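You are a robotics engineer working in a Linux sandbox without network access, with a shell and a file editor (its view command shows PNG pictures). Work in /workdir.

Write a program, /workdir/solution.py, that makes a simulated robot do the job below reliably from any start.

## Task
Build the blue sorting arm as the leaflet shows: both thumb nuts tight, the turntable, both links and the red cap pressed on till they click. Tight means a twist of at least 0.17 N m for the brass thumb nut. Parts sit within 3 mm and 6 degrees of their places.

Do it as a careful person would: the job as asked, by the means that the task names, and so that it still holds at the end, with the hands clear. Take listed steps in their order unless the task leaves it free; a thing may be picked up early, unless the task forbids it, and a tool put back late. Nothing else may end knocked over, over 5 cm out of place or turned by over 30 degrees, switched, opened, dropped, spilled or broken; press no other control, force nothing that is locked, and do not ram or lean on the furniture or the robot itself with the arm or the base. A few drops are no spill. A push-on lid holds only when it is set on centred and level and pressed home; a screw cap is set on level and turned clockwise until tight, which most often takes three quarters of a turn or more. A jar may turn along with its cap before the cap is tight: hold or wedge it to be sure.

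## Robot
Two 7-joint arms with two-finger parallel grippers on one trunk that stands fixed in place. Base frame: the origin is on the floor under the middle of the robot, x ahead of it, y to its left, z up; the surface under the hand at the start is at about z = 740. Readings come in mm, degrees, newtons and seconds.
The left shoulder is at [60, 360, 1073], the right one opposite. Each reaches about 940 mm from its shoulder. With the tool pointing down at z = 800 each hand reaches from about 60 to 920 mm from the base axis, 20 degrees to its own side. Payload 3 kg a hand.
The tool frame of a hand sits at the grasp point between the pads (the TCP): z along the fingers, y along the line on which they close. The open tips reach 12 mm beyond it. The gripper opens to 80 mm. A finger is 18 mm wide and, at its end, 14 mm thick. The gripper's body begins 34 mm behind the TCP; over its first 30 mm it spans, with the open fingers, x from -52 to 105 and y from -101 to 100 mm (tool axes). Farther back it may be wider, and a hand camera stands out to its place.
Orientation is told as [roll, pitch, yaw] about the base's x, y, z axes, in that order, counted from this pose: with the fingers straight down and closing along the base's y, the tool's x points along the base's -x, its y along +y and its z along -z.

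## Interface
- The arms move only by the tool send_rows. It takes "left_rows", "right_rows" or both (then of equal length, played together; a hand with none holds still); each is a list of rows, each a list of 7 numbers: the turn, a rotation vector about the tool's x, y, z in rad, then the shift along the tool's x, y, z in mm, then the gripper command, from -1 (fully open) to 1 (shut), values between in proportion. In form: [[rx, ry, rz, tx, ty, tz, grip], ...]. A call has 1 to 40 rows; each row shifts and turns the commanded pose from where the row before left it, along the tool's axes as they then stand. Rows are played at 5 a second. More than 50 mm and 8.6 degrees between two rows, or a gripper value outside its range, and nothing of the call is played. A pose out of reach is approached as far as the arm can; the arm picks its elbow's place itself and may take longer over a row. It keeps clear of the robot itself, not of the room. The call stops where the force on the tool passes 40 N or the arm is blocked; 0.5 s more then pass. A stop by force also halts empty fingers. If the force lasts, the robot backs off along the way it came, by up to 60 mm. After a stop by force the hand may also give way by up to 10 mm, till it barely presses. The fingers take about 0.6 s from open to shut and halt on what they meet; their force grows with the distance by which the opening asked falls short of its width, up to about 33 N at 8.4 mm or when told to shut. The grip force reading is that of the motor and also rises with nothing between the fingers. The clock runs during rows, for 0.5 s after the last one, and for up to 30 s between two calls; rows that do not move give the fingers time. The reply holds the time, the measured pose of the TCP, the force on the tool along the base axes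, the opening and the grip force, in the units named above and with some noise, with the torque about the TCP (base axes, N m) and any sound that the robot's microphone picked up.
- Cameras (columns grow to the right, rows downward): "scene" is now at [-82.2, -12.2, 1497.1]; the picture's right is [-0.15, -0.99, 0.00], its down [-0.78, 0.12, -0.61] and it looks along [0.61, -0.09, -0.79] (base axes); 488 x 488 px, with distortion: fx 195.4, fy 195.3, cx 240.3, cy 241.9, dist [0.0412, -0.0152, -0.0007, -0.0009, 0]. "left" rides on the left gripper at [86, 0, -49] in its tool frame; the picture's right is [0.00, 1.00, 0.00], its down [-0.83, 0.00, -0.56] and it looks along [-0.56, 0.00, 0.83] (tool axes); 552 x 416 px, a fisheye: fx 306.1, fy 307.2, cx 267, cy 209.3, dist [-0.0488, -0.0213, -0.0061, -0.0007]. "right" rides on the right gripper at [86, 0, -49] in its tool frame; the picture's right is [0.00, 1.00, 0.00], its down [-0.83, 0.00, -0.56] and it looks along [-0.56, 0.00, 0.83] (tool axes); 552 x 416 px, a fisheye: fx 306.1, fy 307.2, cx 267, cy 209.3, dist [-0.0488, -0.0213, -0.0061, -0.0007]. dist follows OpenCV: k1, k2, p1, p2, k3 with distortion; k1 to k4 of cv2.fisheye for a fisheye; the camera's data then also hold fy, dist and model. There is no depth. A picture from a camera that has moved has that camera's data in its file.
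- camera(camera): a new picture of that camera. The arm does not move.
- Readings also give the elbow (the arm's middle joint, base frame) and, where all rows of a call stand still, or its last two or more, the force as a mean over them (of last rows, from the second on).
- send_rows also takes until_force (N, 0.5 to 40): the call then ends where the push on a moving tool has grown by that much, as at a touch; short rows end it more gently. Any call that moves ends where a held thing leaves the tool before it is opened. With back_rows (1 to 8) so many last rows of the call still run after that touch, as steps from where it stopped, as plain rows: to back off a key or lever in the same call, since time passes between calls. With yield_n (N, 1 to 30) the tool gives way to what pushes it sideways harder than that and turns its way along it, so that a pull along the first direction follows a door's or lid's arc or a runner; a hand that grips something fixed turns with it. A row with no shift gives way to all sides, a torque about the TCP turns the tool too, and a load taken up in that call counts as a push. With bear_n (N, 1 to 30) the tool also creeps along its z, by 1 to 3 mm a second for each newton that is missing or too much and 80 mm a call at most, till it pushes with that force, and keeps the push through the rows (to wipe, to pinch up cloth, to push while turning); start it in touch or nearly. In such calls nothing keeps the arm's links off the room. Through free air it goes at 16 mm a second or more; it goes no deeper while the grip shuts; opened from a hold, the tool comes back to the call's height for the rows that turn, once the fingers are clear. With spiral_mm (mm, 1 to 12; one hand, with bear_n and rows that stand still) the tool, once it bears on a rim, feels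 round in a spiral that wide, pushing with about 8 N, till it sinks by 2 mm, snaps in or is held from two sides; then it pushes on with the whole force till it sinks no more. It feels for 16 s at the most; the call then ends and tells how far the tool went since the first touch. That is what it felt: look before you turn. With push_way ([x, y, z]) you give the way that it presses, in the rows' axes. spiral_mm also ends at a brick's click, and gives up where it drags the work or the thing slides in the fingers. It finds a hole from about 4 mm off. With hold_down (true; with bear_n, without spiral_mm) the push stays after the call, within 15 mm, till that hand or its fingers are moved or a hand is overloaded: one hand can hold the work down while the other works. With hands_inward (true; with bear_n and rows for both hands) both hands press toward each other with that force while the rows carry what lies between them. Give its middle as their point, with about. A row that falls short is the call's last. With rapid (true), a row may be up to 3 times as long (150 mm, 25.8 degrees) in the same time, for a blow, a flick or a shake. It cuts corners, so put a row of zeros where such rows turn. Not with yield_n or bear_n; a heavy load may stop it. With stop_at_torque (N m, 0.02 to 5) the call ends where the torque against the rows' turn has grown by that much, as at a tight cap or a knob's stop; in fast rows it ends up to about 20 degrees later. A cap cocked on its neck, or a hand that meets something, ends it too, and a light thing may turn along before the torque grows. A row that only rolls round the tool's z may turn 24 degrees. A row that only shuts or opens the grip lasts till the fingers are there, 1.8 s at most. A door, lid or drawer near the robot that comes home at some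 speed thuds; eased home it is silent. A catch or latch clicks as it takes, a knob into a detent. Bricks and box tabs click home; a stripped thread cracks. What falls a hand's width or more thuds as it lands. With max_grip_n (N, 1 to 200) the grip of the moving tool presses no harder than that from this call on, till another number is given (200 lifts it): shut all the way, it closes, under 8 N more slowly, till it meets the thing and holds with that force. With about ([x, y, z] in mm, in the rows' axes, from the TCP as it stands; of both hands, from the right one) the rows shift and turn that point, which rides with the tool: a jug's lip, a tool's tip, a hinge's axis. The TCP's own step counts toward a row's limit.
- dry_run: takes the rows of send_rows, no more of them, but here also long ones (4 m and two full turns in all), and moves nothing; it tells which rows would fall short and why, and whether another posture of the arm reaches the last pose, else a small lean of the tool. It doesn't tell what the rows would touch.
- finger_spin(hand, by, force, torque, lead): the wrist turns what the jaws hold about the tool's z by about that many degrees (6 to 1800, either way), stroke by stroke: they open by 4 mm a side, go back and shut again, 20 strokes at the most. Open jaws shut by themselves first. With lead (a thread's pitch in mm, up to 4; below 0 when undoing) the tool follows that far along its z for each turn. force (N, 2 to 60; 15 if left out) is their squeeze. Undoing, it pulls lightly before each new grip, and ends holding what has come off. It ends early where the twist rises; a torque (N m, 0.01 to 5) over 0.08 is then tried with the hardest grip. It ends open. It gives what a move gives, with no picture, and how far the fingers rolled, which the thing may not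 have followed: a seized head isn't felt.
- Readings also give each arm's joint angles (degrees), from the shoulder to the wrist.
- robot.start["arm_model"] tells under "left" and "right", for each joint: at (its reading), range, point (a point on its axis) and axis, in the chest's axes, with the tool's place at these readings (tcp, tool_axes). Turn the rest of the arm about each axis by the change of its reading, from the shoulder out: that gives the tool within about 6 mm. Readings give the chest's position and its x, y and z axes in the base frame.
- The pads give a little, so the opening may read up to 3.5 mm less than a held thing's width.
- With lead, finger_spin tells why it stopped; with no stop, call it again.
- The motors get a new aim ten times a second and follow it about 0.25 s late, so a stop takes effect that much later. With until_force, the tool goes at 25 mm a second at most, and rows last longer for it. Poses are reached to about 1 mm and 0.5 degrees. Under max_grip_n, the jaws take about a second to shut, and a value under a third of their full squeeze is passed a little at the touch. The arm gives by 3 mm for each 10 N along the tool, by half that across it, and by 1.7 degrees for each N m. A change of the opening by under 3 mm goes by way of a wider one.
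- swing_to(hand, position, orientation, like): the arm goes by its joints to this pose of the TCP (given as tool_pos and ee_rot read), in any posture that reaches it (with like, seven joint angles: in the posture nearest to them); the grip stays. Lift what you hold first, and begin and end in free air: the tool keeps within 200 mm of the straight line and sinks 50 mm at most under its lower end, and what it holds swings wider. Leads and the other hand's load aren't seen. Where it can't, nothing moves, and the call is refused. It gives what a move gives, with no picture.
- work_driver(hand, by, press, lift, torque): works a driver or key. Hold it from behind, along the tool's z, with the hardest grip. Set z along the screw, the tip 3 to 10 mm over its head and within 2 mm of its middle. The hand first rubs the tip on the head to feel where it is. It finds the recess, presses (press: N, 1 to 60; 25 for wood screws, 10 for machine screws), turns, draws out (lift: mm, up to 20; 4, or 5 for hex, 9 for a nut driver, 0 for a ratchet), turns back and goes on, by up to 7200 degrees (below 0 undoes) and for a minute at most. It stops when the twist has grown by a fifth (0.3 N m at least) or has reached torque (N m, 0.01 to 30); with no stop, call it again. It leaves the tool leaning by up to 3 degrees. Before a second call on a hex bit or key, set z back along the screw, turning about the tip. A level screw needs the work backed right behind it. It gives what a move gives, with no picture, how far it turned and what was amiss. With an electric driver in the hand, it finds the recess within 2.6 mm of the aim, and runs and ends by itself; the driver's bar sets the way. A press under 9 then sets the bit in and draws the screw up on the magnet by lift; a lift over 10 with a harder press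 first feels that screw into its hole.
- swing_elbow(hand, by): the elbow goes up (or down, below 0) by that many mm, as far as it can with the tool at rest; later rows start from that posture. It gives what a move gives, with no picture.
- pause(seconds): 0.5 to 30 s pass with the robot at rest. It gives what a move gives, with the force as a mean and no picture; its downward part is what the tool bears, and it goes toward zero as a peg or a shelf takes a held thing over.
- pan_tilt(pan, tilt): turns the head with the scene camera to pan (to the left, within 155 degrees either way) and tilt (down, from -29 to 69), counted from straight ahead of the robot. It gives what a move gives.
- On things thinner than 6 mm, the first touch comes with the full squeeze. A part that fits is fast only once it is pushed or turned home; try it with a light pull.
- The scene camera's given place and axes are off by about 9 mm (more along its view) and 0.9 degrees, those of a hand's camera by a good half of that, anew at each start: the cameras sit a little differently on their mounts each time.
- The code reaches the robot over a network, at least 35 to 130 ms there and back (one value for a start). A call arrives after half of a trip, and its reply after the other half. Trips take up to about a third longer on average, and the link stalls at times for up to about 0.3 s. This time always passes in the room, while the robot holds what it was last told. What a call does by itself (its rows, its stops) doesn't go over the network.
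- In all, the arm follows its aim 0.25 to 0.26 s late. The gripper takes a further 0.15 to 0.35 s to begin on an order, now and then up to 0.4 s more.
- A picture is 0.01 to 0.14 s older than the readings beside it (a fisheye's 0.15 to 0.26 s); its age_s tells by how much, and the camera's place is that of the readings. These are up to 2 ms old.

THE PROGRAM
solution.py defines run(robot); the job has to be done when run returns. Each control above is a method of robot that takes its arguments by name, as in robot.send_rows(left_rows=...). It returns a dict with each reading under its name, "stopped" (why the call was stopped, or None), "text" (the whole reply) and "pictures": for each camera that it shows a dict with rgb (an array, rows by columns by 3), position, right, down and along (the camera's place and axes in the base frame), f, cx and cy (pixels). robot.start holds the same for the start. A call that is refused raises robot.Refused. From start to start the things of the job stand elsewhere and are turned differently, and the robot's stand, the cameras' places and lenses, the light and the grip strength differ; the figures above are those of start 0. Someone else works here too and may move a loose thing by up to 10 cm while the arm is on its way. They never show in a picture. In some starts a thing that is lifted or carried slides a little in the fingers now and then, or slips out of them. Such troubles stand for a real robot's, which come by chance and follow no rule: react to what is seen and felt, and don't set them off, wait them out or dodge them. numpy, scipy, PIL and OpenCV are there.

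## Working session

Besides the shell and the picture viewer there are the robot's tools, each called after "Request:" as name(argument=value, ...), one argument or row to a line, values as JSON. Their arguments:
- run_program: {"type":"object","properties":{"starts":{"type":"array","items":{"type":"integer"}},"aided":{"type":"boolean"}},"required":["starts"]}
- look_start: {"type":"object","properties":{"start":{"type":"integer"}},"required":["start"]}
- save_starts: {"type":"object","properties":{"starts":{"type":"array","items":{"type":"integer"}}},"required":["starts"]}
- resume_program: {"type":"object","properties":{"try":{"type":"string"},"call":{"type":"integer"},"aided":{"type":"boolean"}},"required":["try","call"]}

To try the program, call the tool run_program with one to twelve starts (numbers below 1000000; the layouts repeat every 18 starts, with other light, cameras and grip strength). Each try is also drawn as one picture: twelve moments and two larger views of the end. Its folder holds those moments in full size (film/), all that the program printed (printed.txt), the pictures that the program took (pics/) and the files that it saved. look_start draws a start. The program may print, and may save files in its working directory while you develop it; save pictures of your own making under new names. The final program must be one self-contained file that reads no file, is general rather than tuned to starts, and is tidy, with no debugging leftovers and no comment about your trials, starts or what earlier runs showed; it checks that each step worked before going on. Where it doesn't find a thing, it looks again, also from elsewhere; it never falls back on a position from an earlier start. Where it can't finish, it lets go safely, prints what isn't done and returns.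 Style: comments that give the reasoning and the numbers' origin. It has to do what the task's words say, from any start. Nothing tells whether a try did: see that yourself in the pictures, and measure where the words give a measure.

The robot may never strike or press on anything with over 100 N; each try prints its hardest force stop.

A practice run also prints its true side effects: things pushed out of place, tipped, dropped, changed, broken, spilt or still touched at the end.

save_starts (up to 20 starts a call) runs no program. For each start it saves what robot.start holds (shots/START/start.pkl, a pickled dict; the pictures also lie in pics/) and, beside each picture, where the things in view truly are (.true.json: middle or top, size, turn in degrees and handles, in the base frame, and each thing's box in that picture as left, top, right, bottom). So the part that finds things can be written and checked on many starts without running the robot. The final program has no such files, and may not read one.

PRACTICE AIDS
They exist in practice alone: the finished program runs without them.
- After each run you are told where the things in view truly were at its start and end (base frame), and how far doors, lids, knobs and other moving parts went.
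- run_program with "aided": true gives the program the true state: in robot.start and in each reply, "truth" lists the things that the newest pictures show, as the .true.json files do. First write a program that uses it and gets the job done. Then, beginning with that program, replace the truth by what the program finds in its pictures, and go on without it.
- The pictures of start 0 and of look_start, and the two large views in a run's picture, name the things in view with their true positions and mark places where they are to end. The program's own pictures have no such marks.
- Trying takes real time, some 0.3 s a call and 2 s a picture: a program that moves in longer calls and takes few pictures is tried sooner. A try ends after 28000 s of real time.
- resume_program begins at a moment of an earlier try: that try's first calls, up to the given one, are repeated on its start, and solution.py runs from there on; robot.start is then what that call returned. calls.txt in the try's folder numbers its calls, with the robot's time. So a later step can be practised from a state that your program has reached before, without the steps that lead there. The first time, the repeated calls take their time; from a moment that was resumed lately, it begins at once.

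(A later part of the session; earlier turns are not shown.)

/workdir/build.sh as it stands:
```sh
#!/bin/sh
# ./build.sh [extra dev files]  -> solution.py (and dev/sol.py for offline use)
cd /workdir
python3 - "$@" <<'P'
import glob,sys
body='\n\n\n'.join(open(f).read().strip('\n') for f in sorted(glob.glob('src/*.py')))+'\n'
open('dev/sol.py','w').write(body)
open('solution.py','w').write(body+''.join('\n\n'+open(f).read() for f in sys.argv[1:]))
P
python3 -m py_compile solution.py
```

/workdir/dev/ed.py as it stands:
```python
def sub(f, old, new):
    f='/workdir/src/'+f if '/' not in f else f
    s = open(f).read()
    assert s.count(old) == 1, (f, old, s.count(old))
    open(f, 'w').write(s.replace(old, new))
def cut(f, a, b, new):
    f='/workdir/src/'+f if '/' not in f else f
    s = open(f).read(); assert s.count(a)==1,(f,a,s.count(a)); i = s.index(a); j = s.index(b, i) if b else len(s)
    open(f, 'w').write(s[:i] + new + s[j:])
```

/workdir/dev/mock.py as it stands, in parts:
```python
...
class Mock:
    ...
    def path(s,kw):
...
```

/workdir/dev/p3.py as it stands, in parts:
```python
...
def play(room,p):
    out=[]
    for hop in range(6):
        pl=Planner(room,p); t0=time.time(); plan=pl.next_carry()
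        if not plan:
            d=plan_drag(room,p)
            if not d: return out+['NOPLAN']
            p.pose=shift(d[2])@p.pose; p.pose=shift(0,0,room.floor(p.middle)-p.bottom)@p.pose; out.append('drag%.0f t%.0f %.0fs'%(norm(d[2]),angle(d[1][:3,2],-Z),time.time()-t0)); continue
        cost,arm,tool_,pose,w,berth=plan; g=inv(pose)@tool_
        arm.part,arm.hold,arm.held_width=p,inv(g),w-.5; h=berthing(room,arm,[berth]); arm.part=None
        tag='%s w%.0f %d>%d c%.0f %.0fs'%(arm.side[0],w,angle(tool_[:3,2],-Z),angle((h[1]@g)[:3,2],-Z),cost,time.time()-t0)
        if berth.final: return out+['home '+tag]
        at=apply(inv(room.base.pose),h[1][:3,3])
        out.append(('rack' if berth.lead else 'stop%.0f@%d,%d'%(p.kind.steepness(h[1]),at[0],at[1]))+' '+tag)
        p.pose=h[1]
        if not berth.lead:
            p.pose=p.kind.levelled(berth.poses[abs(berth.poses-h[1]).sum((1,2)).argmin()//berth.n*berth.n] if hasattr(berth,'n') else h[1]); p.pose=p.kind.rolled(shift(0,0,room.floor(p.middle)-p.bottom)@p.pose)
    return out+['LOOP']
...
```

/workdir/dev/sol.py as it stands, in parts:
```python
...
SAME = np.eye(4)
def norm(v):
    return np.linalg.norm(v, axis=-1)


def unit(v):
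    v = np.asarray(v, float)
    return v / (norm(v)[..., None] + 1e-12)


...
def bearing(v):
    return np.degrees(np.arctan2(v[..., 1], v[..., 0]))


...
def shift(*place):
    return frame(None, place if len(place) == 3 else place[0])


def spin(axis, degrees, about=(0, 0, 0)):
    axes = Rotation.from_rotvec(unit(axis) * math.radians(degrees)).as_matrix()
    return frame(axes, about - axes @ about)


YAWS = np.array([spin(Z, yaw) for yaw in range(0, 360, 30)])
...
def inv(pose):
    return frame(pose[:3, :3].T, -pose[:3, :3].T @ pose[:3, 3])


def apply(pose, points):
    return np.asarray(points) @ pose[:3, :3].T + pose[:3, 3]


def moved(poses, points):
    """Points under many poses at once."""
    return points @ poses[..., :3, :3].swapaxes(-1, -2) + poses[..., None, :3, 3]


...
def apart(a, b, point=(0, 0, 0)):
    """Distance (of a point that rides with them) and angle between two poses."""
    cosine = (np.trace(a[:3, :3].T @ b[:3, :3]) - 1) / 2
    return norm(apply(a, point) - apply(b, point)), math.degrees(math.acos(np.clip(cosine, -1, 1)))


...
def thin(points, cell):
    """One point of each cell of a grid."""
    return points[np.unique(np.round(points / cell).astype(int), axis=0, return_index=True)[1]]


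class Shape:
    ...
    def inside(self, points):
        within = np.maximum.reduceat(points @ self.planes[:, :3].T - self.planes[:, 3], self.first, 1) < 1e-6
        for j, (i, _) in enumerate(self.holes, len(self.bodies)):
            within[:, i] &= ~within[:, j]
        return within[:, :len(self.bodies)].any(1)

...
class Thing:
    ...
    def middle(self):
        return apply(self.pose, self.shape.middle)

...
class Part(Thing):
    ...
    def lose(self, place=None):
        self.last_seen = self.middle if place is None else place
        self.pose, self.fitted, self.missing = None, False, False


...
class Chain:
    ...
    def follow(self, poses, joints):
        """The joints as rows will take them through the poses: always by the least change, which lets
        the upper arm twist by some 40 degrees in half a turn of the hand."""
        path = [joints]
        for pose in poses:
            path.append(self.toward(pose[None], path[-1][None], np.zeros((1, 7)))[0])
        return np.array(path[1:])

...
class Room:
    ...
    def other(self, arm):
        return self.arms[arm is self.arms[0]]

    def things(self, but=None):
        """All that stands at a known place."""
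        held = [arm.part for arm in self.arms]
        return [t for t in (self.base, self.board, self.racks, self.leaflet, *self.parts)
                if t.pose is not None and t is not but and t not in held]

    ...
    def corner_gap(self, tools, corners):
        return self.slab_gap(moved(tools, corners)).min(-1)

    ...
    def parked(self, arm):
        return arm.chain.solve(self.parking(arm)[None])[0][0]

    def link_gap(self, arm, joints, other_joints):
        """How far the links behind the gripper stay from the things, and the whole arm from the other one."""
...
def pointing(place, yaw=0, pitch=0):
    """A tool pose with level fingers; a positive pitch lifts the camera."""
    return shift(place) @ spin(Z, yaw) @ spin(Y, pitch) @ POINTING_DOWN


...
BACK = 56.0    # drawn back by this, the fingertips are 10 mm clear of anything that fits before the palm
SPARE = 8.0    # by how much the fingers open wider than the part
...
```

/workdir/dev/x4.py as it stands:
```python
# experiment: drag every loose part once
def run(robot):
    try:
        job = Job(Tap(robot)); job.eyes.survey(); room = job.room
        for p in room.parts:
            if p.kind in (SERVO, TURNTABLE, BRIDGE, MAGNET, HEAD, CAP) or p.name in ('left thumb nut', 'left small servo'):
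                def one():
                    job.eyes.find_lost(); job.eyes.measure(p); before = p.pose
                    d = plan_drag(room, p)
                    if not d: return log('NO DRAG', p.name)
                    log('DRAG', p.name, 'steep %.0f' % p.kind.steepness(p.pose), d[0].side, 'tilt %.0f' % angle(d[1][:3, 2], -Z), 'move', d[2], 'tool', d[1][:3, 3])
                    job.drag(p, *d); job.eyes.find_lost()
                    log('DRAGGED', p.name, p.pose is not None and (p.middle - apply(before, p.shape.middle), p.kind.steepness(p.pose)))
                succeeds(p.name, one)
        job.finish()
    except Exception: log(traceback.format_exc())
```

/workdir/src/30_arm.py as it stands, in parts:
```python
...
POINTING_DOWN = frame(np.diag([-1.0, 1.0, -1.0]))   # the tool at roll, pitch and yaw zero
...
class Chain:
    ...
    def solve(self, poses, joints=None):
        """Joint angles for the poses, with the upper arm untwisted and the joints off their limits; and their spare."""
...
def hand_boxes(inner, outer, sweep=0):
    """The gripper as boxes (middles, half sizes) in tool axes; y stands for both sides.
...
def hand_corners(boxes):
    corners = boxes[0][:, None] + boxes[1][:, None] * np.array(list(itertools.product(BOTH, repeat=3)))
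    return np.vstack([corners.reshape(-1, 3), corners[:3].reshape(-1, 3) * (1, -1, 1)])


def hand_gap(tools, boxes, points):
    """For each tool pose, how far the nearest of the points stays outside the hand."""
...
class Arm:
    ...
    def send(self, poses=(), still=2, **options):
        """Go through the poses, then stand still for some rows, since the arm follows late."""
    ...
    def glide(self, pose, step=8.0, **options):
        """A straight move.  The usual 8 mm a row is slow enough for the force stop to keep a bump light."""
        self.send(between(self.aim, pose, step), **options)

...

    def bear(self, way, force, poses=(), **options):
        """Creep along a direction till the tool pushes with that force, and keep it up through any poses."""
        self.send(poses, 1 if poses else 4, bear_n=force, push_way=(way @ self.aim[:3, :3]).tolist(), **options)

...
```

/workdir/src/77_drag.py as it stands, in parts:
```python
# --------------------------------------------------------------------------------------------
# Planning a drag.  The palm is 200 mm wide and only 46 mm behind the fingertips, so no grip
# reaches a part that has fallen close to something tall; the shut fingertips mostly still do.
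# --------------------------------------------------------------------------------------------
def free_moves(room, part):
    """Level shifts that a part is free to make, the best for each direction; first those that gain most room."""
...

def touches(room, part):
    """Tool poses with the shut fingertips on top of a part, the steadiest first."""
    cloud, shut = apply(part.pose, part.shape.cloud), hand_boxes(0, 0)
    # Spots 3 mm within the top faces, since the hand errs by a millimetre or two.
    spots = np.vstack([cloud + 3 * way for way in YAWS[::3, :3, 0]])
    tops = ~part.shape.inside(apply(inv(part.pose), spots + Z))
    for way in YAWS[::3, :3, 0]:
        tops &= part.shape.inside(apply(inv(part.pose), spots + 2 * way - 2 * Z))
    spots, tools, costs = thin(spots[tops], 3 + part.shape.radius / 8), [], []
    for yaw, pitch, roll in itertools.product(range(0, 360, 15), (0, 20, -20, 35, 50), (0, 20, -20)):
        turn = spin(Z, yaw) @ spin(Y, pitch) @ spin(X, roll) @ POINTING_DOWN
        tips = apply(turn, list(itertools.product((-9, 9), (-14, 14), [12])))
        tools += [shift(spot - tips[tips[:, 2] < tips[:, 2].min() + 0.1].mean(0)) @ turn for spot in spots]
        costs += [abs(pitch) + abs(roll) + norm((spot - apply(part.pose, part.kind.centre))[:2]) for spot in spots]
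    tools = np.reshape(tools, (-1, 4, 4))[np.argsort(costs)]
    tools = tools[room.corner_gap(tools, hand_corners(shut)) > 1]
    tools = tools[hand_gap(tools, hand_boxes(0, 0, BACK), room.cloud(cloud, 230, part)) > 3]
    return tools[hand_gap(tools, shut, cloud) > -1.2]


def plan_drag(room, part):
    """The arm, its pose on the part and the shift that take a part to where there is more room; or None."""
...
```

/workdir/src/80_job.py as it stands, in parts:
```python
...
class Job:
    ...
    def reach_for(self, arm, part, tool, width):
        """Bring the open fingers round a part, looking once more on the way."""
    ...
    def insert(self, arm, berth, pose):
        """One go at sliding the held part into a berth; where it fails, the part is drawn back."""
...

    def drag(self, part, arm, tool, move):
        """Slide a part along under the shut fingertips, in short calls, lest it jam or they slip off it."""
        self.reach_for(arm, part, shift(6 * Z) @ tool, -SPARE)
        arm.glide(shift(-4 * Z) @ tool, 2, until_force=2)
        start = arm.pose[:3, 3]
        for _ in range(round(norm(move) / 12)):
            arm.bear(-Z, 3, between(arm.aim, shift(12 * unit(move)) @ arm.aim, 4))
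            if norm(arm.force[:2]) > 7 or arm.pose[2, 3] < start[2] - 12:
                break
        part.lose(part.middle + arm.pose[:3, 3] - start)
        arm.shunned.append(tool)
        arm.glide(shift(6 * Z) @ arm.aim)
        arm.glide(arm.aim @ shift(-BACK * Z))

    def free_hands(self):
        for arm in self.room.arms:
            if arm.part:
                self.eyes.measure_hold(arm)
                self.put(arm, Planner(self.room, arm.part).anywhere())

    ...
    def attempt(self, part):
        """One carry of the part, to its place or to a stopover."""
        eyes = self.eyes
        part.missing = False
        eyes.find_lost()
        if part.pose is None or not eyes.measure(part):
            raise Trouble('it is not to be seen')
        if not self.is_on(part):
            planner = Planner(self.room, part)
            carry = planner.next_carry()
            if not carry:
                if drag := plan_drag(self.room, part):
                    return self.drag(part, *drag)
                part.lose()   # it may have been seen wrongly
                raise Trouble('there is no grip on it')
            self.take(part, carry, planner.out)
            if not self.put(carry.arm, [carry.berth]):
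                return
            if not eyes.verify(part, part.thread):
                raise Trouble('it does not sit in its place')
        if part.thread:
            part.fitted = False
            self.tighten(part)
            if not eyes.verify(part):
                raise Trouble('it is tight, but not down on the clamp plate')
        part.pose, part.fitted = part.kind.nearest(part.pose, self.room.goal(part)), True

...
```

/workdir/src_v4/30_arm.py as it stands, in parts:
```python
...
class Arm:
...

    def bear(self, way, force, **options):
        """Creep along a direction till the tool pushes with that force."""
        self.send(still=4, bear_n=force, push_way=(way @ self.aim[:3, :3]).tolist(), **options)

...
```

Request:
run_program(
  starts=[5,16],
  aided=true,
)

```text
start 5: the program ran to its end; ended at 509 s after 306 calls; force stops 2, the hardest at 40 N; side effects: none; picture: runs/034_start5/film.png
truly, at the start (base frame, mm): large servo middle [432.0, 178.0, 750.0], turned -4.0 degrees; white clamp plate middle [515.0, 290.0, 759.0], turned -90.0 degrees; blue side plate middle [730.0, 355.0, 778.0], turned -90.0 degrees; small servo middle [650.0, 348.0, 763.0], turned -180.0 degrees; blue side plate middle [730.0, 300.0, 778.0], turned -90.0 degrees; small servo middle [650.0, 268.0, 763.0], turned 0.0 degrees; blue bridge middle [472.0, -218.0, 757.0], turned 132.0 degrees; round electromagnet middle [607.0, -278.0, 780.0], turned -2.0 degrees; wooden magnet head middle [576.0, -198.0, 764.0], turned 134.0 degrees; blue forearm middle [701.0, -180.0, 786.0], turned -90.0 degrees; brass thumb nut middle [671.0, 183.0, 756.0], turned -160.0 degrees; brass thumb nut middle [733.0, 411.0, 747.0], turned 114.0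 degrees; blue turntable middle [520.0, -90.0, 759.0], turned -90.0 degrees; blue forked link middle [745.0, 240.0, 791.0], turned -180.0 degrees; blue forked link middle [745.0, 190.0, 791.0], turned 0.0 degrees; red end cap middle [572.0, -249.0, 756.0], turned -68.0 degrees
truly, at the end (base frame, mm): large servo middle [433.0, 200.0, 750.0], turned -18.0 degrees; white clamp plate middle [515.0, 290.0, 759.0], turned -90.0 degrees; blue side plate middle [730.0, 355.0, 778.0], turned -90.0 degrees; small servo middle [624.0, 347.0, 760.0], turned 90.0 degrees; blue side plate middle [730.0, 300.0, 778.0], turned -90.0 degrees; small servo middle [650.0, 268.0, 763.0], turned 0.0 degrees; blue bridge middle [475.0, -219.0, 757.0], turned 132.0 degrees; round electromagnet middle [607.0, -278.0, 780.0], turned -2.0 degrees; wooden magnet head middle [578.0, -192.0, 764.0], turned 130.0 degrees; blue forearm middle [701.0, -180.0, 786.0], turned -90.0 degrees; brass thumb nut middle [659.0, 191.0, 756.0], turned -158.0 degrees; brass thumb nut middle [733.0, 411.0, 747.0], turned 114.0 degrees; blue turntable middle [526.0, -89.0, 759.0], turned -90.0 degrees; blue forked link middle [745.0, 240.0, 791.0], turned -180.0 degrees; blue forked link middle [745.0, 190.0, 791.0], turned 0.0 degrees; red end cap middle [570.0, -246.0, 756.0], turned -71.0 degrees
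electromagnet: the fingers met something on their way to it

start 16: the program ran to its end; ended at 544 s after 323 calls; force stops 1, the hardest at 40 N; side effects: none; picture: runs/034_start16/film.png
truly, at the start (base frame, mm): large servo middle [433.0, 391.0, 764.0], turned 27.0 degrees; white clamp plate middle [415.0, 240.0, 759.0], turned -90.0 degrees; blue side plate middle [630.0, 305.0, 778.0], turned -90.0 degrees; small servo middle [550.0, 298.0, 763.0], turned -180.0 degrees; blue side plate middle [630.0, 250.0, 778.0], turned -90.0 degrees; small servo middle [550.0, 217.0, 763.0], turned 0.0 degrees; blue bridge middle [469.0, -334.0, 757.0], turned -9.0 degrees; round electromagnet middle [355.0, 16.0, 772.0], turned -112.0 degrees; wooden magnet head middle [574.0, -136.0, 764.0], turned 96.0 degrees; blue forearm middle [601.0, -230.0, 786.0], turned -90.0 degrees; brass thumb nut middle [556.0, 353.0, 751.0], turned 163.0 degrees; brass thumb nut middle [487.0, 163.0, 756.0], turned 26.0 degrees; blue turntable middle [376.0, -137.0, 759.0], turned -93.0 degrees; blue forked link middle [645.0, 190.0, 791.0], turned -180.0 degrees; blue forked link middle [645.0, 140.0, 791.0], turned 0.0 degrees; red end cap middle [357.0, 142.0, 748.0], turned -85.0 degrees
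truly, at the end (base frame, mm): large servo middle [434.0, 392.0, 764.0], turned 27.0 degrees; white clamp plate middle [415.0, 240.0, 759.0], turned -90.0 degrees; blue side plate middle [630.0, 305.0, 778.0], turned -90.0 degrees; small servo middle [524.0, 283.0, 763.0], turned 121.0 degrees; blue side plate middle [630.0, 250.0, 778.0], turned -90.0 degrees; small servo middle [550.0, 217.0, 763.0], turned 0.0 degrees; blue bridge middle [473.0, -334.0, 757.0], turned -9.0 degrees; round electromagnet middle [355.0, 16.0, 772.0], turned -112.0 degrees; wooden magnet head middle [538.0, -137.0, 762.0], turned 94.0 degrees; blue forearm middle [601.0, -230.0, 786.0], turned -90.0 degrees; brass thumb nut middle [556.0, 353.0, 751.0], turned 164.0 degrees; brass thumb nut middle [491.0, 163.0, 756.0], turned 24.0 degrees; blue turntable middle [380.0, -142.0, 759.0], turned -92.0 degrees; blue forked link middle [645.0, 190.0, 791.0], turned -180.0 degrees; blue forked link middle [645.0, 140.0, 791.0], turned 0.0 degrees; red end cap middle [357.0, 155.0, 748.0], turned -76.0 degrees
electromagnet: the fingers met something on their way to it
```

```bash
cd /workdir; grep -vE "measure|find \[|swing|shown" runs/034_start5/log.txt | sed -n '11,80p' | cut -c1-170
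```

```text
[  87.6] DRAG large servo steep 90 left tilt 0 move [ 0. 24.  0.] tool [433.  172.2 772. ]
[ 115.8]       #61 {'until_force': 2} [433.5 171.4 772.4] F [-0.2  0.2 -0.9] o 0.0 stopped in row 5 (left hand): touch  
[ 117.2]       #62 {'bear_n': 3} [433.7 183.8 772.4] F [ 0.5 -1.1  2.7] o 0.0   
[ 118.5]       #63 {'bear_n': 3} [433.8 195.2 772.2] F [-0.2 -0.7  3.5] o 0.0   
[ 148.8] DRAGGED large servo (array([ 0.8, 22.7,  0. ]), np.float64(90.00008031691804))
[ 156.7] DRAG left thumb nut steep 0 left tilt 0 move [-57.2  33.    0. ] tool [674.4 180.2 774.7]
[ 174.8]       #95 {'until_force': 2} [674.  180.1 775.2] F [-0.7  0.4 -0.4] o 0.0 stopped in row 5 (left hand): touch  
[ 176.1]       #96 {'bear_n': 3} [664.6 185.7 775.3] F [-0.2 -1.1  3.5] o 0.0   
[ 177.5]       #97 {'bear_n': 3} [654.1 192.  775.2] F [ 1.2 -1.7  2.8] o 0.0   
[ 178.8]       #98 {'bear_n': 3} [644.2 196.8 777.1] F [ 0.7 -1.7  5.8] o 0.0   
[ 180.2]       #99 {'bear_n': 3} [632.8 204.5 775.7] F [-0.7 -0.4  0.2] o 0.0   
[ 181.5]       #100 {'bear_n': 3} [622.1 210.4 770.9] F [ 0.  -1.1 -0.3] o 0.0   
[ 182.9]       #101 {'bear_n': 3} [612.1 216.3 765.1] F [-0.4  0.6 -0.2] o 0.0   
[ 219.4] DRAGGED left thumb nut (array([-12.5,   7.4,  -0.2]), np.float64(1.1862740683108761))
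[ 227.4] DRAG turntable steep 0 right tilt 0 move [24.  0.  0.] tool [520.8 -97.  766.5]
[ 251.3]       #133 {'until_force': 2} [520.7 -97.3 767.3] F [0.  0.8 0.1] o 0.1 stopped in row 5 (right hand): touch  
[ 252.6]       #134 {'bear_n': 3} [533.2 -96.8 767.1] F [-2.7 -0.5  3.5] o 0.1   
[ 254.0]       #135 {'bear_n': 3} [545.3 -97.1 767.3] F [ 0.4 -0.7  2.8] o 0.1   
[ 275.7] DRAGGED turntable (array([5.7, 0.8, 0. ]), np.float64(0.008520491438704259))
[ 291.6] DRAG left small servo steep 0 left tilt 0 move [-54.   0.   0.] tool [651.6 340.8 789.7]
[ 304.4]       #171 {'until_force': 2} [650.9 340.2 790.3] F [0.6 0.4 0.2] o 0.0 stopped in row 5 (left hand): touch  
[ 305.8]       #172 {'bear_n': 3} [641.1 340.7 792.7] F [2.4 0.5 4.9] o 0.0   
[ 307.1]       #173 {'bear_n': 3} [627.7 341.  795.7] F [-1.3 -0.6  4.1] o 0.0   
[ 308.4]       #174 {'bear_n': 3} [614.8 341.3 794.5] F [0.1 0.1 1.5] o 0.0   
[ 309.8]       #175 {'bear_n': 3} [602.6 341.5 790.6] F [-0.3  0.3  0.1] o 0.0   
[ 335.1] DRAGGED left small servo (array([-25.8,  -1.3,  -3.1]), np.float64(89.6292602982967))
[ 345.9] DRAG bridge steep 0 right tilt 0 move [24.  0.  0.] tool [ 474.9 -217.   778.5]
[ 365.0]       #206 {'until_force': 2} [ 475.1 -217.6  778.2] F [ 0.5 -0.5 -0.3] o 0.1 stopped in row 6 (right hand): touch  
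[ 366.4]       #207 {'bear_n': 3} [ 486.7 -217.5  778.2] F [-2.9 -0.5  3.1] o 0.1   
[ 367.4]       #208 {'bear_n': 3} [ 491.7 -217.5  778.3] F [-0.4  0.6  0.8] o 13.8 stopped in row 3 (right hand): the force on the tool passed its limit   
[ 387.9] DRAGGED bridge (array([ 4.2, -0.9, -0.5]), np.float64(0.27002763945573516))
[ 395.7] DRAG electromagnet steep 0 right tilt 20 move [-20.8 -12.    0. ] tool [ 604.3 -277.8  783.5]
[ 403.1]       #235 {'until_force': 4} [ 594.9 -282.9  820.7] F [-0.3 -0.6  0.9] o 0.0 stopped in row 7 (right hand): touch  
[ 405.5] PRINT electromagnet: the fingers met something on their way to it
[ 409.3] DRAG wooden head steep 0 right tilt 0 move [ 0. 30.  0.] tool [ 572.  -201.2  790.9]
[ 424.0]       #248 {'until_force': 2} [ 571.9 -201.4  791.1] F [-0.6 -0.1  0.5] o 0.0 stopped in row 5 (right hand): touch  
[ 425.4]       #249 {'bear_n': 3} [ 572.1 -188.9  791.4] F [-2.3 -2.3  4.9] o 0.0   
[ 426.3]       #250 {'bear_n': 3} [ 571.8 -186.9  791.2] F [0.6 0.3 0.7] o 0.0 stopped in row 2 (right hand): the force on the tool passed its limit   
[ 427.6]       #251 {'bear_n': 3} [ 572.4 -175.8  795.2] F [-0.9 -0.9  4.9] o 0.6   
[ 452.6] DRAGGED wooden head (array([ 0.1,  2.4, -0.3]), np.float64(0.00589161925596033))
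[ 459.6] DRAG red cap steep 0 right tilt 0 move [-42.   72.7   0. ] tool [ 570.2 -250.4  773.2]
[ 475.7]       #281 {'until_force': 2} [ 570.1 -249.9  775.3] F [ 0.7 -0.3  1.2] o 0.0 stopped in row 4 (right hand): touch  
[ 477.1]       #282 {'bear_n': 3} [ 564.5 -240.7  775.2] F [ 0.3 -2.5  3.6] o 0.0   
[ 478.4]       #283 {'bear_n': 3} [ 558.1 -230.2  776.5] F [ 0.1 -0.8 -0.3] o 0.0   
[ 479.9]       #284 {'bear_n': 3} [ 552.7 -219.4  772.6] F [-0.9  0.  -0.9] o 0.0   
[ 481.2]       #285 {'bear_n': 3} [ 545.9 -208.9  768.8] F [-1.2 -0.2  1.8] o 0.0   
[ 482.6]       #286 {'bear_n': 3} [ 540.3 -198.4  766.3] F [-1.1 -1.2 -0.5] o 0.0   
[ 483.9]       #287 {'bear_n': 3} [ 534.2 -188.5  761.3] F [ 0.2  0.3 -0.5] o 0.0   
[ 504.8] DRAGGED red cap (array([-2.3,  2.4, -0. ]), np.float64(0.0008489872077888415))
```

```bash
cd /workdir; export OMP_NUM_THREADS=1 OPENBLAS_NUM_THREADS=1; git -C /workdir status >/dev/null 2>&1; mv src/77_drag.py src/77_push.py; python3 - <<'E'
import sys; sys.path.insert(0,'dev')
from ed import *
sub('77_push.py','''# Planning a drag.  The palm is 200 mm wide and only 46 mm behind the fingertips, so no grip
# reaches a part that has fallen close to something tall; the shut fingertips mostly still do.''','''# Planning a push.  The palm is 200 mm wide and only 46 mm behind the fingertips, so no grip
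# reaches a part that has fallen close to something tall; the shut fingers can mostly push it out.''')
cut('77_push.py','def touches(',None,'''def stances(part, way):
    """Tool poses with the shut fingertips 4 mm behind a part, to push it that way; those that turn it least first."""
    across, centre = np.cross(Z, way), apply(part.pose, part.kind.centre)
    cloud = apply(part.pose, part.shape.cloud) - centre
    angles = np.array(list(itertools.product(range(0, 360, 15), (0, 20, -20, 35, 50), (0, 20, -20))))
    turns = np.array([spin(Z, bearing(way) + yaw) @ spin(Y, pitch) @ spin(X, roll) @ POINTING_DOWN for yaw, pitch, roll in angles])
    tips = moved(turns, np.array(list(itertools.product((-9, 9), (-14, 14), (12, 4)))))
    low = tips[..., 2].min(1)
    lowest = np.array([corners[corners[:, 2] < z + 3].mean(0) for corners, z in zip(tips, low)])
    nose = np.outer((tips @ way).max(1), way) + np.outer(lowest @ across, across) + np.outer(low, Z)
    tools, costs = [np.zeros((0, 4, 4))], [[]]
    for aside, height in itertools.product((0, 8, -8, 16, -16, 26, -26, 38, -38), (1.5, 8, 16)):
        z = part.bottom + height - centre[2]
        above = cloud[cloud[:, 2] > z + 2.5]
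        if (abs(above @ across - aside) < 5).any():
            rear = (above[abs(above @ across - aside) < 17] @ way).min()
            tools.append(turns.copy())
            tools[-1][:, :3, 3] = centre + (rear - 4) * way + aside * across + z * Z - nose
            costs.append(abs(angles[:, 1:]).sum(1) + 20 * abs(np.sin(np.radians(angles[:, 0]))) + 3 * abs(aside) + 2 * height)
    return np.vstack(tools)[np.argsort(np.concatenate(costs))]


def plan_push(room, part):
    """The arm, its pose behind a part and the shift that take the part to where there is more room; or None."""
    points, own = thin(room.cloud(part.middle[None], 300, part), 3.0), thin(apply(part.pose, part.shape.cloud), 3.0)
    coming, shut = hand_boxes(0, 0, BACK), hand_boxes(0, 0)
    for move in free_moves(room, part):
        tools = stances(part, unit(move))
        tools = tools[room.corner_gap(tools, hand_corners(coming)) > 0.8]
        tools = tools[hand_gap(tools, coming, own) > 2]
        tools = tools[hand_gap(tools, coming, points) > 3]
        for share in np.linspace(0, 1, 9)[1:]:
            on = shift(share * move) @ tools
            tools = tools[(hand_gap(on, coming if share == 1 else shut, points) > 3) & (room.corner_gap(on, hand_corners(shut)) > 0.8)]
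        for arm in sorted(room.arms, key=lambda arm: norm(part.middle - arm.chain.shoulder)):
            left = [tool for tool in tools if not any(np.less(apart(tool, bad), (12, 25)).all() for bad in arm.shunned)][:500]
            for before, after in ((SAME, SAME), (shift(move), SAME), (SAME, shift(-BACK * Z))):
                if len(left):
                    joints, spare = arm.chain.solve(before @ left @ after)
                    left = np.array(left)[(spare > 8) & (room.link_gap(arm, joints, room.parked(room.other(arm))) > 12)]
            if len(left):
                return arm, left[0], move
    return None
''')
cut('80_job.py','    def drag(','    def free_hands','''    def push(self, part, arm, tool, move):
        """Push a part along with the shut fingers; 5 N end it, well before the board would slide."""
        self.reach_for(arm, part, tool, -SPARE)
        arm.shunned.append(tool)
        arm.glide(shift(move + 4 * unit(move)) @ tool, 4, until_force=5)
        part.lose(part.middle + (arm.pose - tool)[:3, 3])
        arm.glide(shift(-4 * unit(move)) @ arm.aim)
        arm.glide(arm.aim @ shift(-BACK * Z))

''')
sub('80_job.py','''                if drag := plan_drag(self.room, part):
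                    return self.drag(part, *drag)''','''                if push := plan_push(self.room, part):
                    return self.push(part, *push)''')
sub('30_arm.py','''    def bear(self, way, force, poses=(), **options):
        """Creep along a direction till the tool pushes with that force, and keep it up through any poses."""
        self.send(poses, 1 if poses else 4, bear_n=force,''','''    def bear(self, way, force, **options):
        """Creep along a direction till the tool pushes with that force."""
        self.send(still=4, bear_n=force,''')
sub('dev/p3.py',"plan_drag","plan_push")
sub('dev/p3.py',"'drag%.0f t%.0f %.0fs'%(norm(d[2]),","'push%.0f a%.0f t%.0f %.0fs'%(norm(d[2]),abs((apply(d[1],(0,0,12))+d[2]-apply(p.pose,p.kind.centre))@unit(np.cross(Z,d[2]))),")
E
sed -i 's/plan_drag/plan_push/; s/job.drag/job.push/' dev/x4.py; ./build.sh dev/log.py; cd dev; (timeout 570 python3 p3.py s 1 11 37 38 39 42 51 52 56 61 > /tmp/p3a.txt & timeout 570 python3 p3.py s 100 105 106 107 112 114 115 124 126 > /tmp/p3b.txt; wait); cat /tmp/p3a.txt /tmp/p3b.txt | cut -c1-230
```

```text
1 L 8 left small servo rest 5 steep 180 [21. 45. 22.] ['NOPLAN'] 4s
11 L 2 left thumb nut rest 2 steep 180 [-220. -239.   -2.] ['push30 a4 t40 1s', 'stop106@-88,-500 r w24 14>59 c11 14s', 'home r w24 44>44 c5 2s'] 17s
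37 L 2 left link rest 1 steep 90 [ 33. 103.   9.] ['push120 a8 t0 2s', 'home l w6 15>74 c5 0s'] 2s
38 L 4 right small servo rest 1 steep 64 [-51. -43.  22.] ['push24 a10 t50 4s', 'home r w13 63>0 c7 1s'] 5s
39 L 17 left small servo rest 1 steep 64 [-49. -32.  22.] ['push24 a0 t50 6s', 'NOPLAN'] 12s
42 L 1 electromagnet rest 1 steep 90 [  39. -279.   10.] ['push120 a24 t53 2s', 'home r w5 30>59 c5 2s'] 3s
51 L 6 red cap rest 2 steep 180 [-41. -18.  14.] ['NOPLAN'] 4s
52 L 17 bridge rest 1 steep 148 [-60.  31.  18.] ['push120 a6 t28 3s', 'stop180@-109,450 l w48 16>0 c6 14s', 'stop68@-109,453 l w48 60>52 c19 2s', 'home l w10 0>0 c1 1s'] 19s
56 L 6 left link rest 0 steep 90 [34. 30. 11.] ['home l w18 15>74 c14 1s'] 1s
61 L 7 right side plate rest 2 steep 90 [-20. 106.   3.] ['push30 a16 t0 2s', 'push24 a5 t28 1s', 'push24 a34 t20 1s', 'stop90@54,-510 r w48 45>45 c11 6s', 'home r w48 15>75 c7 0s'] 11s
100 L 13 wooden head rest 0 steep 0 [-80. -53.  23.] ['push108 a19 t40 7s', 'home r w26 0>0 c1 0s'] 7s
105 L 5 right link rest 1 steep 90 [ 88. -17.   9.] ['push24 a28 t20 3s', 'push24 a16 t20 2s', 'push24 a28 t20 3s', 'push24 a16 t20 2s', 'push24 a28 t20 3s', 'push24 a16 t20 2s', 'LOOP'] 13s
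106 L 9 red cap rest 1 steep 90 [44. 27. 16.] ['NOPLAN'] 6s
107 L 1 right link rest 1 steep 90 [ 100. -134.    9.] ['push72 a21 t20 2s', 'home r w6 15>75 c9 1s'] 3s
112 L 3 clamp plate rest 0 steep 0 [118. 200.   3.] ['push72 a0 t20 3s', 'home l w36 0>0 c7 0s'] 3s
114 L 2 left link rest 1 steep 90 [ 51. 115.   9.] ['push120 a0 t0 2s', 'home r w6 15>74 c6 0s'] 2s
115 L 11 left link rest 1 steep 90 [-39.  -2.  17.] ['NOPLAN'] 6s
124 L 15 electromagnet rest 1 steep 90 [56. 99. 10.] ['push120 a6 t20 2s', 'home l w20 15>74 c8 1s'] 4s
126 L 5 large servo rest 0 steep 0 [128.  49.  24.] ['push54 a0 t0 6s', 'home l w20 0>0 c1 1s'] 6s
```

```bash
cd /workdir; export OMP_NUM_THREADS=1 OPENBLAS_NUM_THREADS=1; cat > src/77_push.py <<'E'
# --------------------------------------------------------------------------------------------
# Planning a push.  The palm is 200 mm wide and only 46 mm behind the fingertips, so no grip
# reaches a part that has fallen close to something tall; the shut fingers can mostly push it out.
# --------------------------------------------------------------------------------------------

def stances(part, way):
    """Tool poses with the shut fingertips 4 mm behind a part, to push it that way; those that turn it least first."""
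    across, centre = np.cross(Z, way), apply(part.pose, part.kind.centre)
    cloud = apply(part.pose, part.shape.cloud) - centre
    angles = np.array(list(itertools.product(range(0, 360, 15), (0, 20, -20, 35, 50), (0, 20, -20))))
    turns = np.array([pointing((0, 0, 0), bearing(way) + yaw, pitch) @ spin(X, roll) for yaw, pitch, roll in angles])
    tips = moved(turns, np.array(list(itertools.product((-9, 9), (-14, 14), (12, 4)))))
    low = tips[..., 2].min(1)
    lowest = np.array([corners[corners[:, 2] < z + 3].mean(0) for corners, z in zip(tips, low)])
    nose = np.outer((tips @ way).max(1), way) + np.outer(lowest @ across, across) + np.outer(low, Z)
    tools, costs = [np.zeros((0, 4, 4))], [[]]
    for aside, height in itertools.product((0, 8, -8, 16, -16, 26, -26, 38, -38), (1.5, 8, 16)):
        z = part.bottom + height - centre[2]
        above = cloud[cloud[:, 2] > z + 2.5]
        if (abs(above @ across - aside) < 5).any():
            rear = (above[abs(above @ across - aside) < 17] @ way).min()
            tools.append(turns.copy())
            tools[-1][:, :3, 3] = centre + (rear - 4) * way + aside * across + z * Z - nose
            costs.append(abs(angles[:, 1:]).sum(1) + 20 * abs(np.sin(np.radians(angles[:, 0]))) + 3 * abs(aside) + 2 * height)
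    return np.vstack(tools)[np.argsort(np.concatenate(costs))]


def free_pushes(room, part):
    """The level shifts that a part is free to make, each with the stances from which the hand is free to follow."""
    body = apply(part.pose, part.shape.cloud) + 1.5 * Z   # lifted off what it lies on
    points, boxes = thin(room.cloud(part.middle[None], 280, part), 4.0), hand_boxes(0, 0, BACK)

    def overlap(move):
        return sum(thing.shape.inside(apply(inv(thing.pose), body + move)).sum() for thing in room.things(part))

    def clear(tools):
        left = np.flatnonzero(room.corner_gap(tools, hand_corners(boxes)) > 0.8)
        return left[hand_gap(tools[left], boxes, points) > 3]

    for way in YAWS[:, :3, 0]:
        tools = stances(part, way)
        tools = tools[clear(tools)]
        tools = tools[hand_gap(tools, boxes, thin(body, 3.0)) > 2]
        tools = tools[::1 + len(tools) // 300]
        for move in np.outer(range(8, 121, 8), way):
            tools = tools[clear(shift(move) @ tools)]
            if not len(tools) or overlap(move) > overlap(0) + 3:
                break
            yield move, tools


def plan_push(room, part):
    """The arm, its stance and the shift that take a part to where there is most room; or None."""
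    points, body = np.vstack([room.cloud(part.middle[None], 300, part), part.middle + 999]), part.marks
    tall, low = (cKDTree(points[points[:, 2] > part.bottom + height, :2]) for height in (35, 3))

    def worth(move):
        """Room for the palm and for the fingers, well within the table and off the leaflet."""
        place = apply(inv(room.board.pose), part.middle + move)[:2]
        return (min(tall.query((part.middle + move)[:2])[0], 110) + 2 * min(low.query((body + move)[:, :2])[0].min(), 22)
                - norm(place - np.clip(place, (-190, -480), (70, 420))) - 0.1 * abs(norm(move) - 60))

    for move, tools in sorted(free_pushes(room, part), key=lambda push: -worth(push[0])):
        for arm in sorted(room.arms, key=lambda arm: norm(part.middle - arm.chain.shoulder)):
            left = [tool for tool in tools if not any(np.less(apart(tool, bad), (12, 25)).all() for bad in arm.shunned)]
            for before, after in ((SAME, SAME), (shift(move), SAME), (SAME, shift(-BACK * Z))):
                if len(left):
                    joints, spare = arm.chain.solve(before @ left @ after)
                    left = np.array(left)[(spare > 8) & (room.link_gap(arm, joints, room.parked(room.other(arm))) > 12)]
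            if len(left):
                return arm, left[0], move
    return None
E
./build.sh dev/log.py; cd dev; (timeout 570 python3 p3.py s 1 11 37 38 39 42 51 52 61 > /tmp/p3a.txt & timeout 570 python3 p3.py s 100 105 106 107 112 114 115 124 126 > /tmp/p3b.txt; wait); cat /tmp/p3a.txt /tmp/p3b.txt | cut -c1-230
```

```text
1 L 8 left small servo rest 5 steep 180 [21. 45. 22.] ['push8 a12 t28 7s', 'push8 a13 t28 7s', 'push8 a12 t28 8s', 'push8 a13 t28 7s', 'push8 a12 t28 7s', 'push8 a13 t28 8s', 'LOOP'] 44s
11 L 2 left thumb nut rest 2 steep 180 [-220. -239.   -2.] ['push80 a4 t40 3s', 'stop106@-88,-500 r w24 14>59 c11 14s', 'home r w24 44>44 c5 2s'] 18s
37 L 2 left link rest 1 steep 90 [ 33. 103.   9.] ['push88 a8 t20 5s', 'home l w6 15>75 c5 0s'] 6s
38 L 4 right small servo rest 1 steep 64 [-51. -43.  22.] ['push16 a10 t50 6s', 'home r w13 63>0 c7 1s'] 7s
39 L 17 left small servo rest 1 steep 64 [-49. -32.  22.] ['push32 a1 t53 6s', 'push24 a3 t50 7s', 'stop0@-109,451 l w13 18>45 c7 1s', 'home l w13 0>0 c2 1s'] 15s
42 L 1 electromagnet rest 1 steep 90 [  39. -279.   10.] ['push120 a24 t53 5s', 'home r w5 30>59 c5 1s'] 7s
51 L 6 red cap rest 2 steep 180 [-41. -18.  14.] ['NOPLAN'] 4s
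52 L 17 bridge rest 1 steep 148 [-60.  31.  18.] ['push120 a9 t28 9s', 'stop180@-109,450 l w48 16>0 c6 11s', 'stop68@-109,453 l w48 60>52 c19 2s', 'home l w10 0>0 c1 1s'] 22s
61 L 7 right side plate rest 2 steep 90 [-20. 106.   3.] ['push32 a16 t0 2s', 'push8 a5 t28 2s', 'push8 a39 t28 2s', 'push8 a3 t28 2s', 'push16 a41 t28 3s', 'stop90@54,-510 r w48 45>45 c12 5s', 'LOOP'] 17s
100 L 13 wooden head rest 0 steep 0 [-80. -53.  23.] ['push112 a21 t53 14s', 'home r w26 0>0 c1 0s'] 14s
105 L 5 right link rest 1 steep 90 [ 88. -17.   9.] ['push32 a2 t20 7s', 'push16 a4 t28 7s', 'push24 a7 t20 7s', 'push16 a3 t28 8s', 'stop90@29,-430 r w6 15>33 c19 7s', 'home r w18 15>74 c9 1s'] 37s
106 L 9 red cap rest 1 steep 90 [44. 27. 16.] ['NOPLAN'] 7s
107 L 1 right link rest 1 steep 90 [ 100. -134.    9.] ['push40 a13 t20 6s', 'home r w6 15>74 c11 1s'] 7s
112 L 3 clamp plate rest 0 steep 0 [118. 200.   3.] ['push24 a39 t53 3s', 'push80 a18 t28 3s', 'home l w36 0>0 c3 0s'] 6s
114 L 2 left link rest 1 steep 90 [ 51. 115.   9.] ['push120 a8 t0 6s', 'home r w6 15>74 c6 0s'] 6s
115 L 11 left link rest 1 steep 90 [-39.  -2.  17.] ['push40 a33 t50 6s', 'push8 a1 t28 6s', 'push8 a1 t28 6s', 'push56 a8 t53 6s', 'home r w6 30>59 c5 1s'] 26s
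124 L 15 electromagnet rest 1 steep 90 [56. 99. 10.] ['push120 a6 t20 6s', 'home l w20 15>74 c8 1s'] 7s
126 L 5 large servo rest 0 steep 0 [128.  49.  24.] ['push56 a0 t0 10s', 'home l w20 0>0 c1 1s'] 10s
```

```bash
cd /workdir; sed -i 's/np.outer(range(8, 121, 8), way)/np.outer(range(16, 121, 8), way)/' src/77_push.py; grep -B14 -A10 "arm was blocked" runs/033_start64/log.txt | cut -c1-200 | head -40; ls runs/033_start64/film; ls shots/10/pics
```

```text
[1314.3]       shown red cap 0.09 178
[1314.3] PRINT red cap: the red cap is not where it was
[1314.3] == red cap #642
[1314.3]   find [('red cap', array([ 823.1, -173.3,  748.2]))]
[1335.4]   measure v124 red cap True 0.71 [ 827.9 -203.1  753.8 -180.     2.2 -149.6] err [ 0.1 -0.   0.5] tilt 178/180 yaw -150/151
[1341.8]   measure v126 red cap True 0.62 [ 827.5 -203.1  754.1 -180.     2.2 -164.8] err [-0.2 -0.1  0.8] tilt 178/180 yaw -165/151
[1341.8]   take right w 16.0 tcp [ 0.  0. -3.] tilt 2 yaw 15 cost 3.1 STOPOVER [ 757.  -396.2  753.6] steep 180
[1360.9]   taken o 15.4 miss [ 1.1 -0.  -0.7  0.  -0.2  0. ]
[1376.9]   hold v129 [0.87, 0.81] TWO change [-3.9  0.2  1.9 -0.5  1.8  0. ] err [ 3.4  1.5 -1.6] tilt 178/178 yaw -150/165
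[1381.2]       #682 {'until_force': 3} [ 754.1 -397.4  756.5] F [-0.9 -0.5 -0.1] o 15.4 stopped in row 4 (right hand): touch  
[1381.2]   lowered [ 0.1  0.5  1.2 -0.1  0.1  0.2] tilt 1
[1385.8] == red cap #685
[1389.7]   measure v131 red cap True 0.59 [ 753.  -398.   754.3 -180.     2.7  167.5] err [-0.7 -0.1  0.9] tilt 177/179 yaw 168/165
[1389.7]   take right w 16.0 tcp [-6.   0.  -3.3] tilt 45 yaw -100 cost 7.8 STOPOVER [ 750.7 -396.2  748.7] steep 90
[1399.8]       #693 {} [ 747.  -436.1  798.9] F [-0.4  0.3  0.4] o 23.5 stopped in row 21 (right hand): the arm was blocked  
[1399.8]       lag right 23 [ 8.5 11.9] [-16.  50.   1.  87.  51.  58.  40.]
[1399.8] PRINT red cap: the right hand was stopped on its way (stopped in row 21 (right hand): the arm was blocked; the commanded pose is now the measured one)
[1399.8] == red cap #693
[1404.2]   measure v133 red cap True 0.62 [ 753.5 -397.7  754.5 -180.     0.5  121.4] err [-0.5  0.2  1.2] tilt 180/179 yaw 121/165
[1404.2]   take right w 16.0 tcp [-6.   0.  -3.3] tilt 45 yaw -148 cost 7.6 STOPOVER [ 750.7 -396.2  748.7] steep 90
[1422.9]   taken o 15.3 miss [-0.7 -0.   0.1  0.   0.4 -0. ]
[1428.0]   hold v135 [0.89, 0.9]  change [-0.3  0.  -0.1  0.1 -1.1  0.1] err [-1.1 -0.1  0.5] tilt 113/114 yaw 180/-23
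[1432.5]       #712 {'until_force': 3} [ 750.  -396.1  759. ] F [-0.6 -0.2 -0.6] o 15.3 stopped in row 6 (right hand): touch  
[1432.5]   lowered [ 0.7  0.2  0.3 -0.2 -0.2 -0.2] tilt 21
[1437.1] == red cap #715
[1441.0]   measure v137 red cap True 0.81 [ 743.8 -395.9  747.9   -0.    90.    -1.2] err [-0.9 -0.  -0.1] tilt 90/90 yaw -1/-1
[1441.0]   take right w 16.0 tcp [ 8.9 -0.  12.5] tilt 15 yaw 179 cost 8.1 home
00_0s.png
01_38s.png
02_92s.png
03_136s.png
04_195s.png
05_247s.png
06_463s.png
07_649s.png
08_895s.png
09_1227s.png
10_1361s.png
11_1578s.png
000_left.json
000_left.png
000_left.true.json
000_right.json
000_right.png
000_right.true.json
000_scene.json
000_scene.png
000_scene.true.json
```

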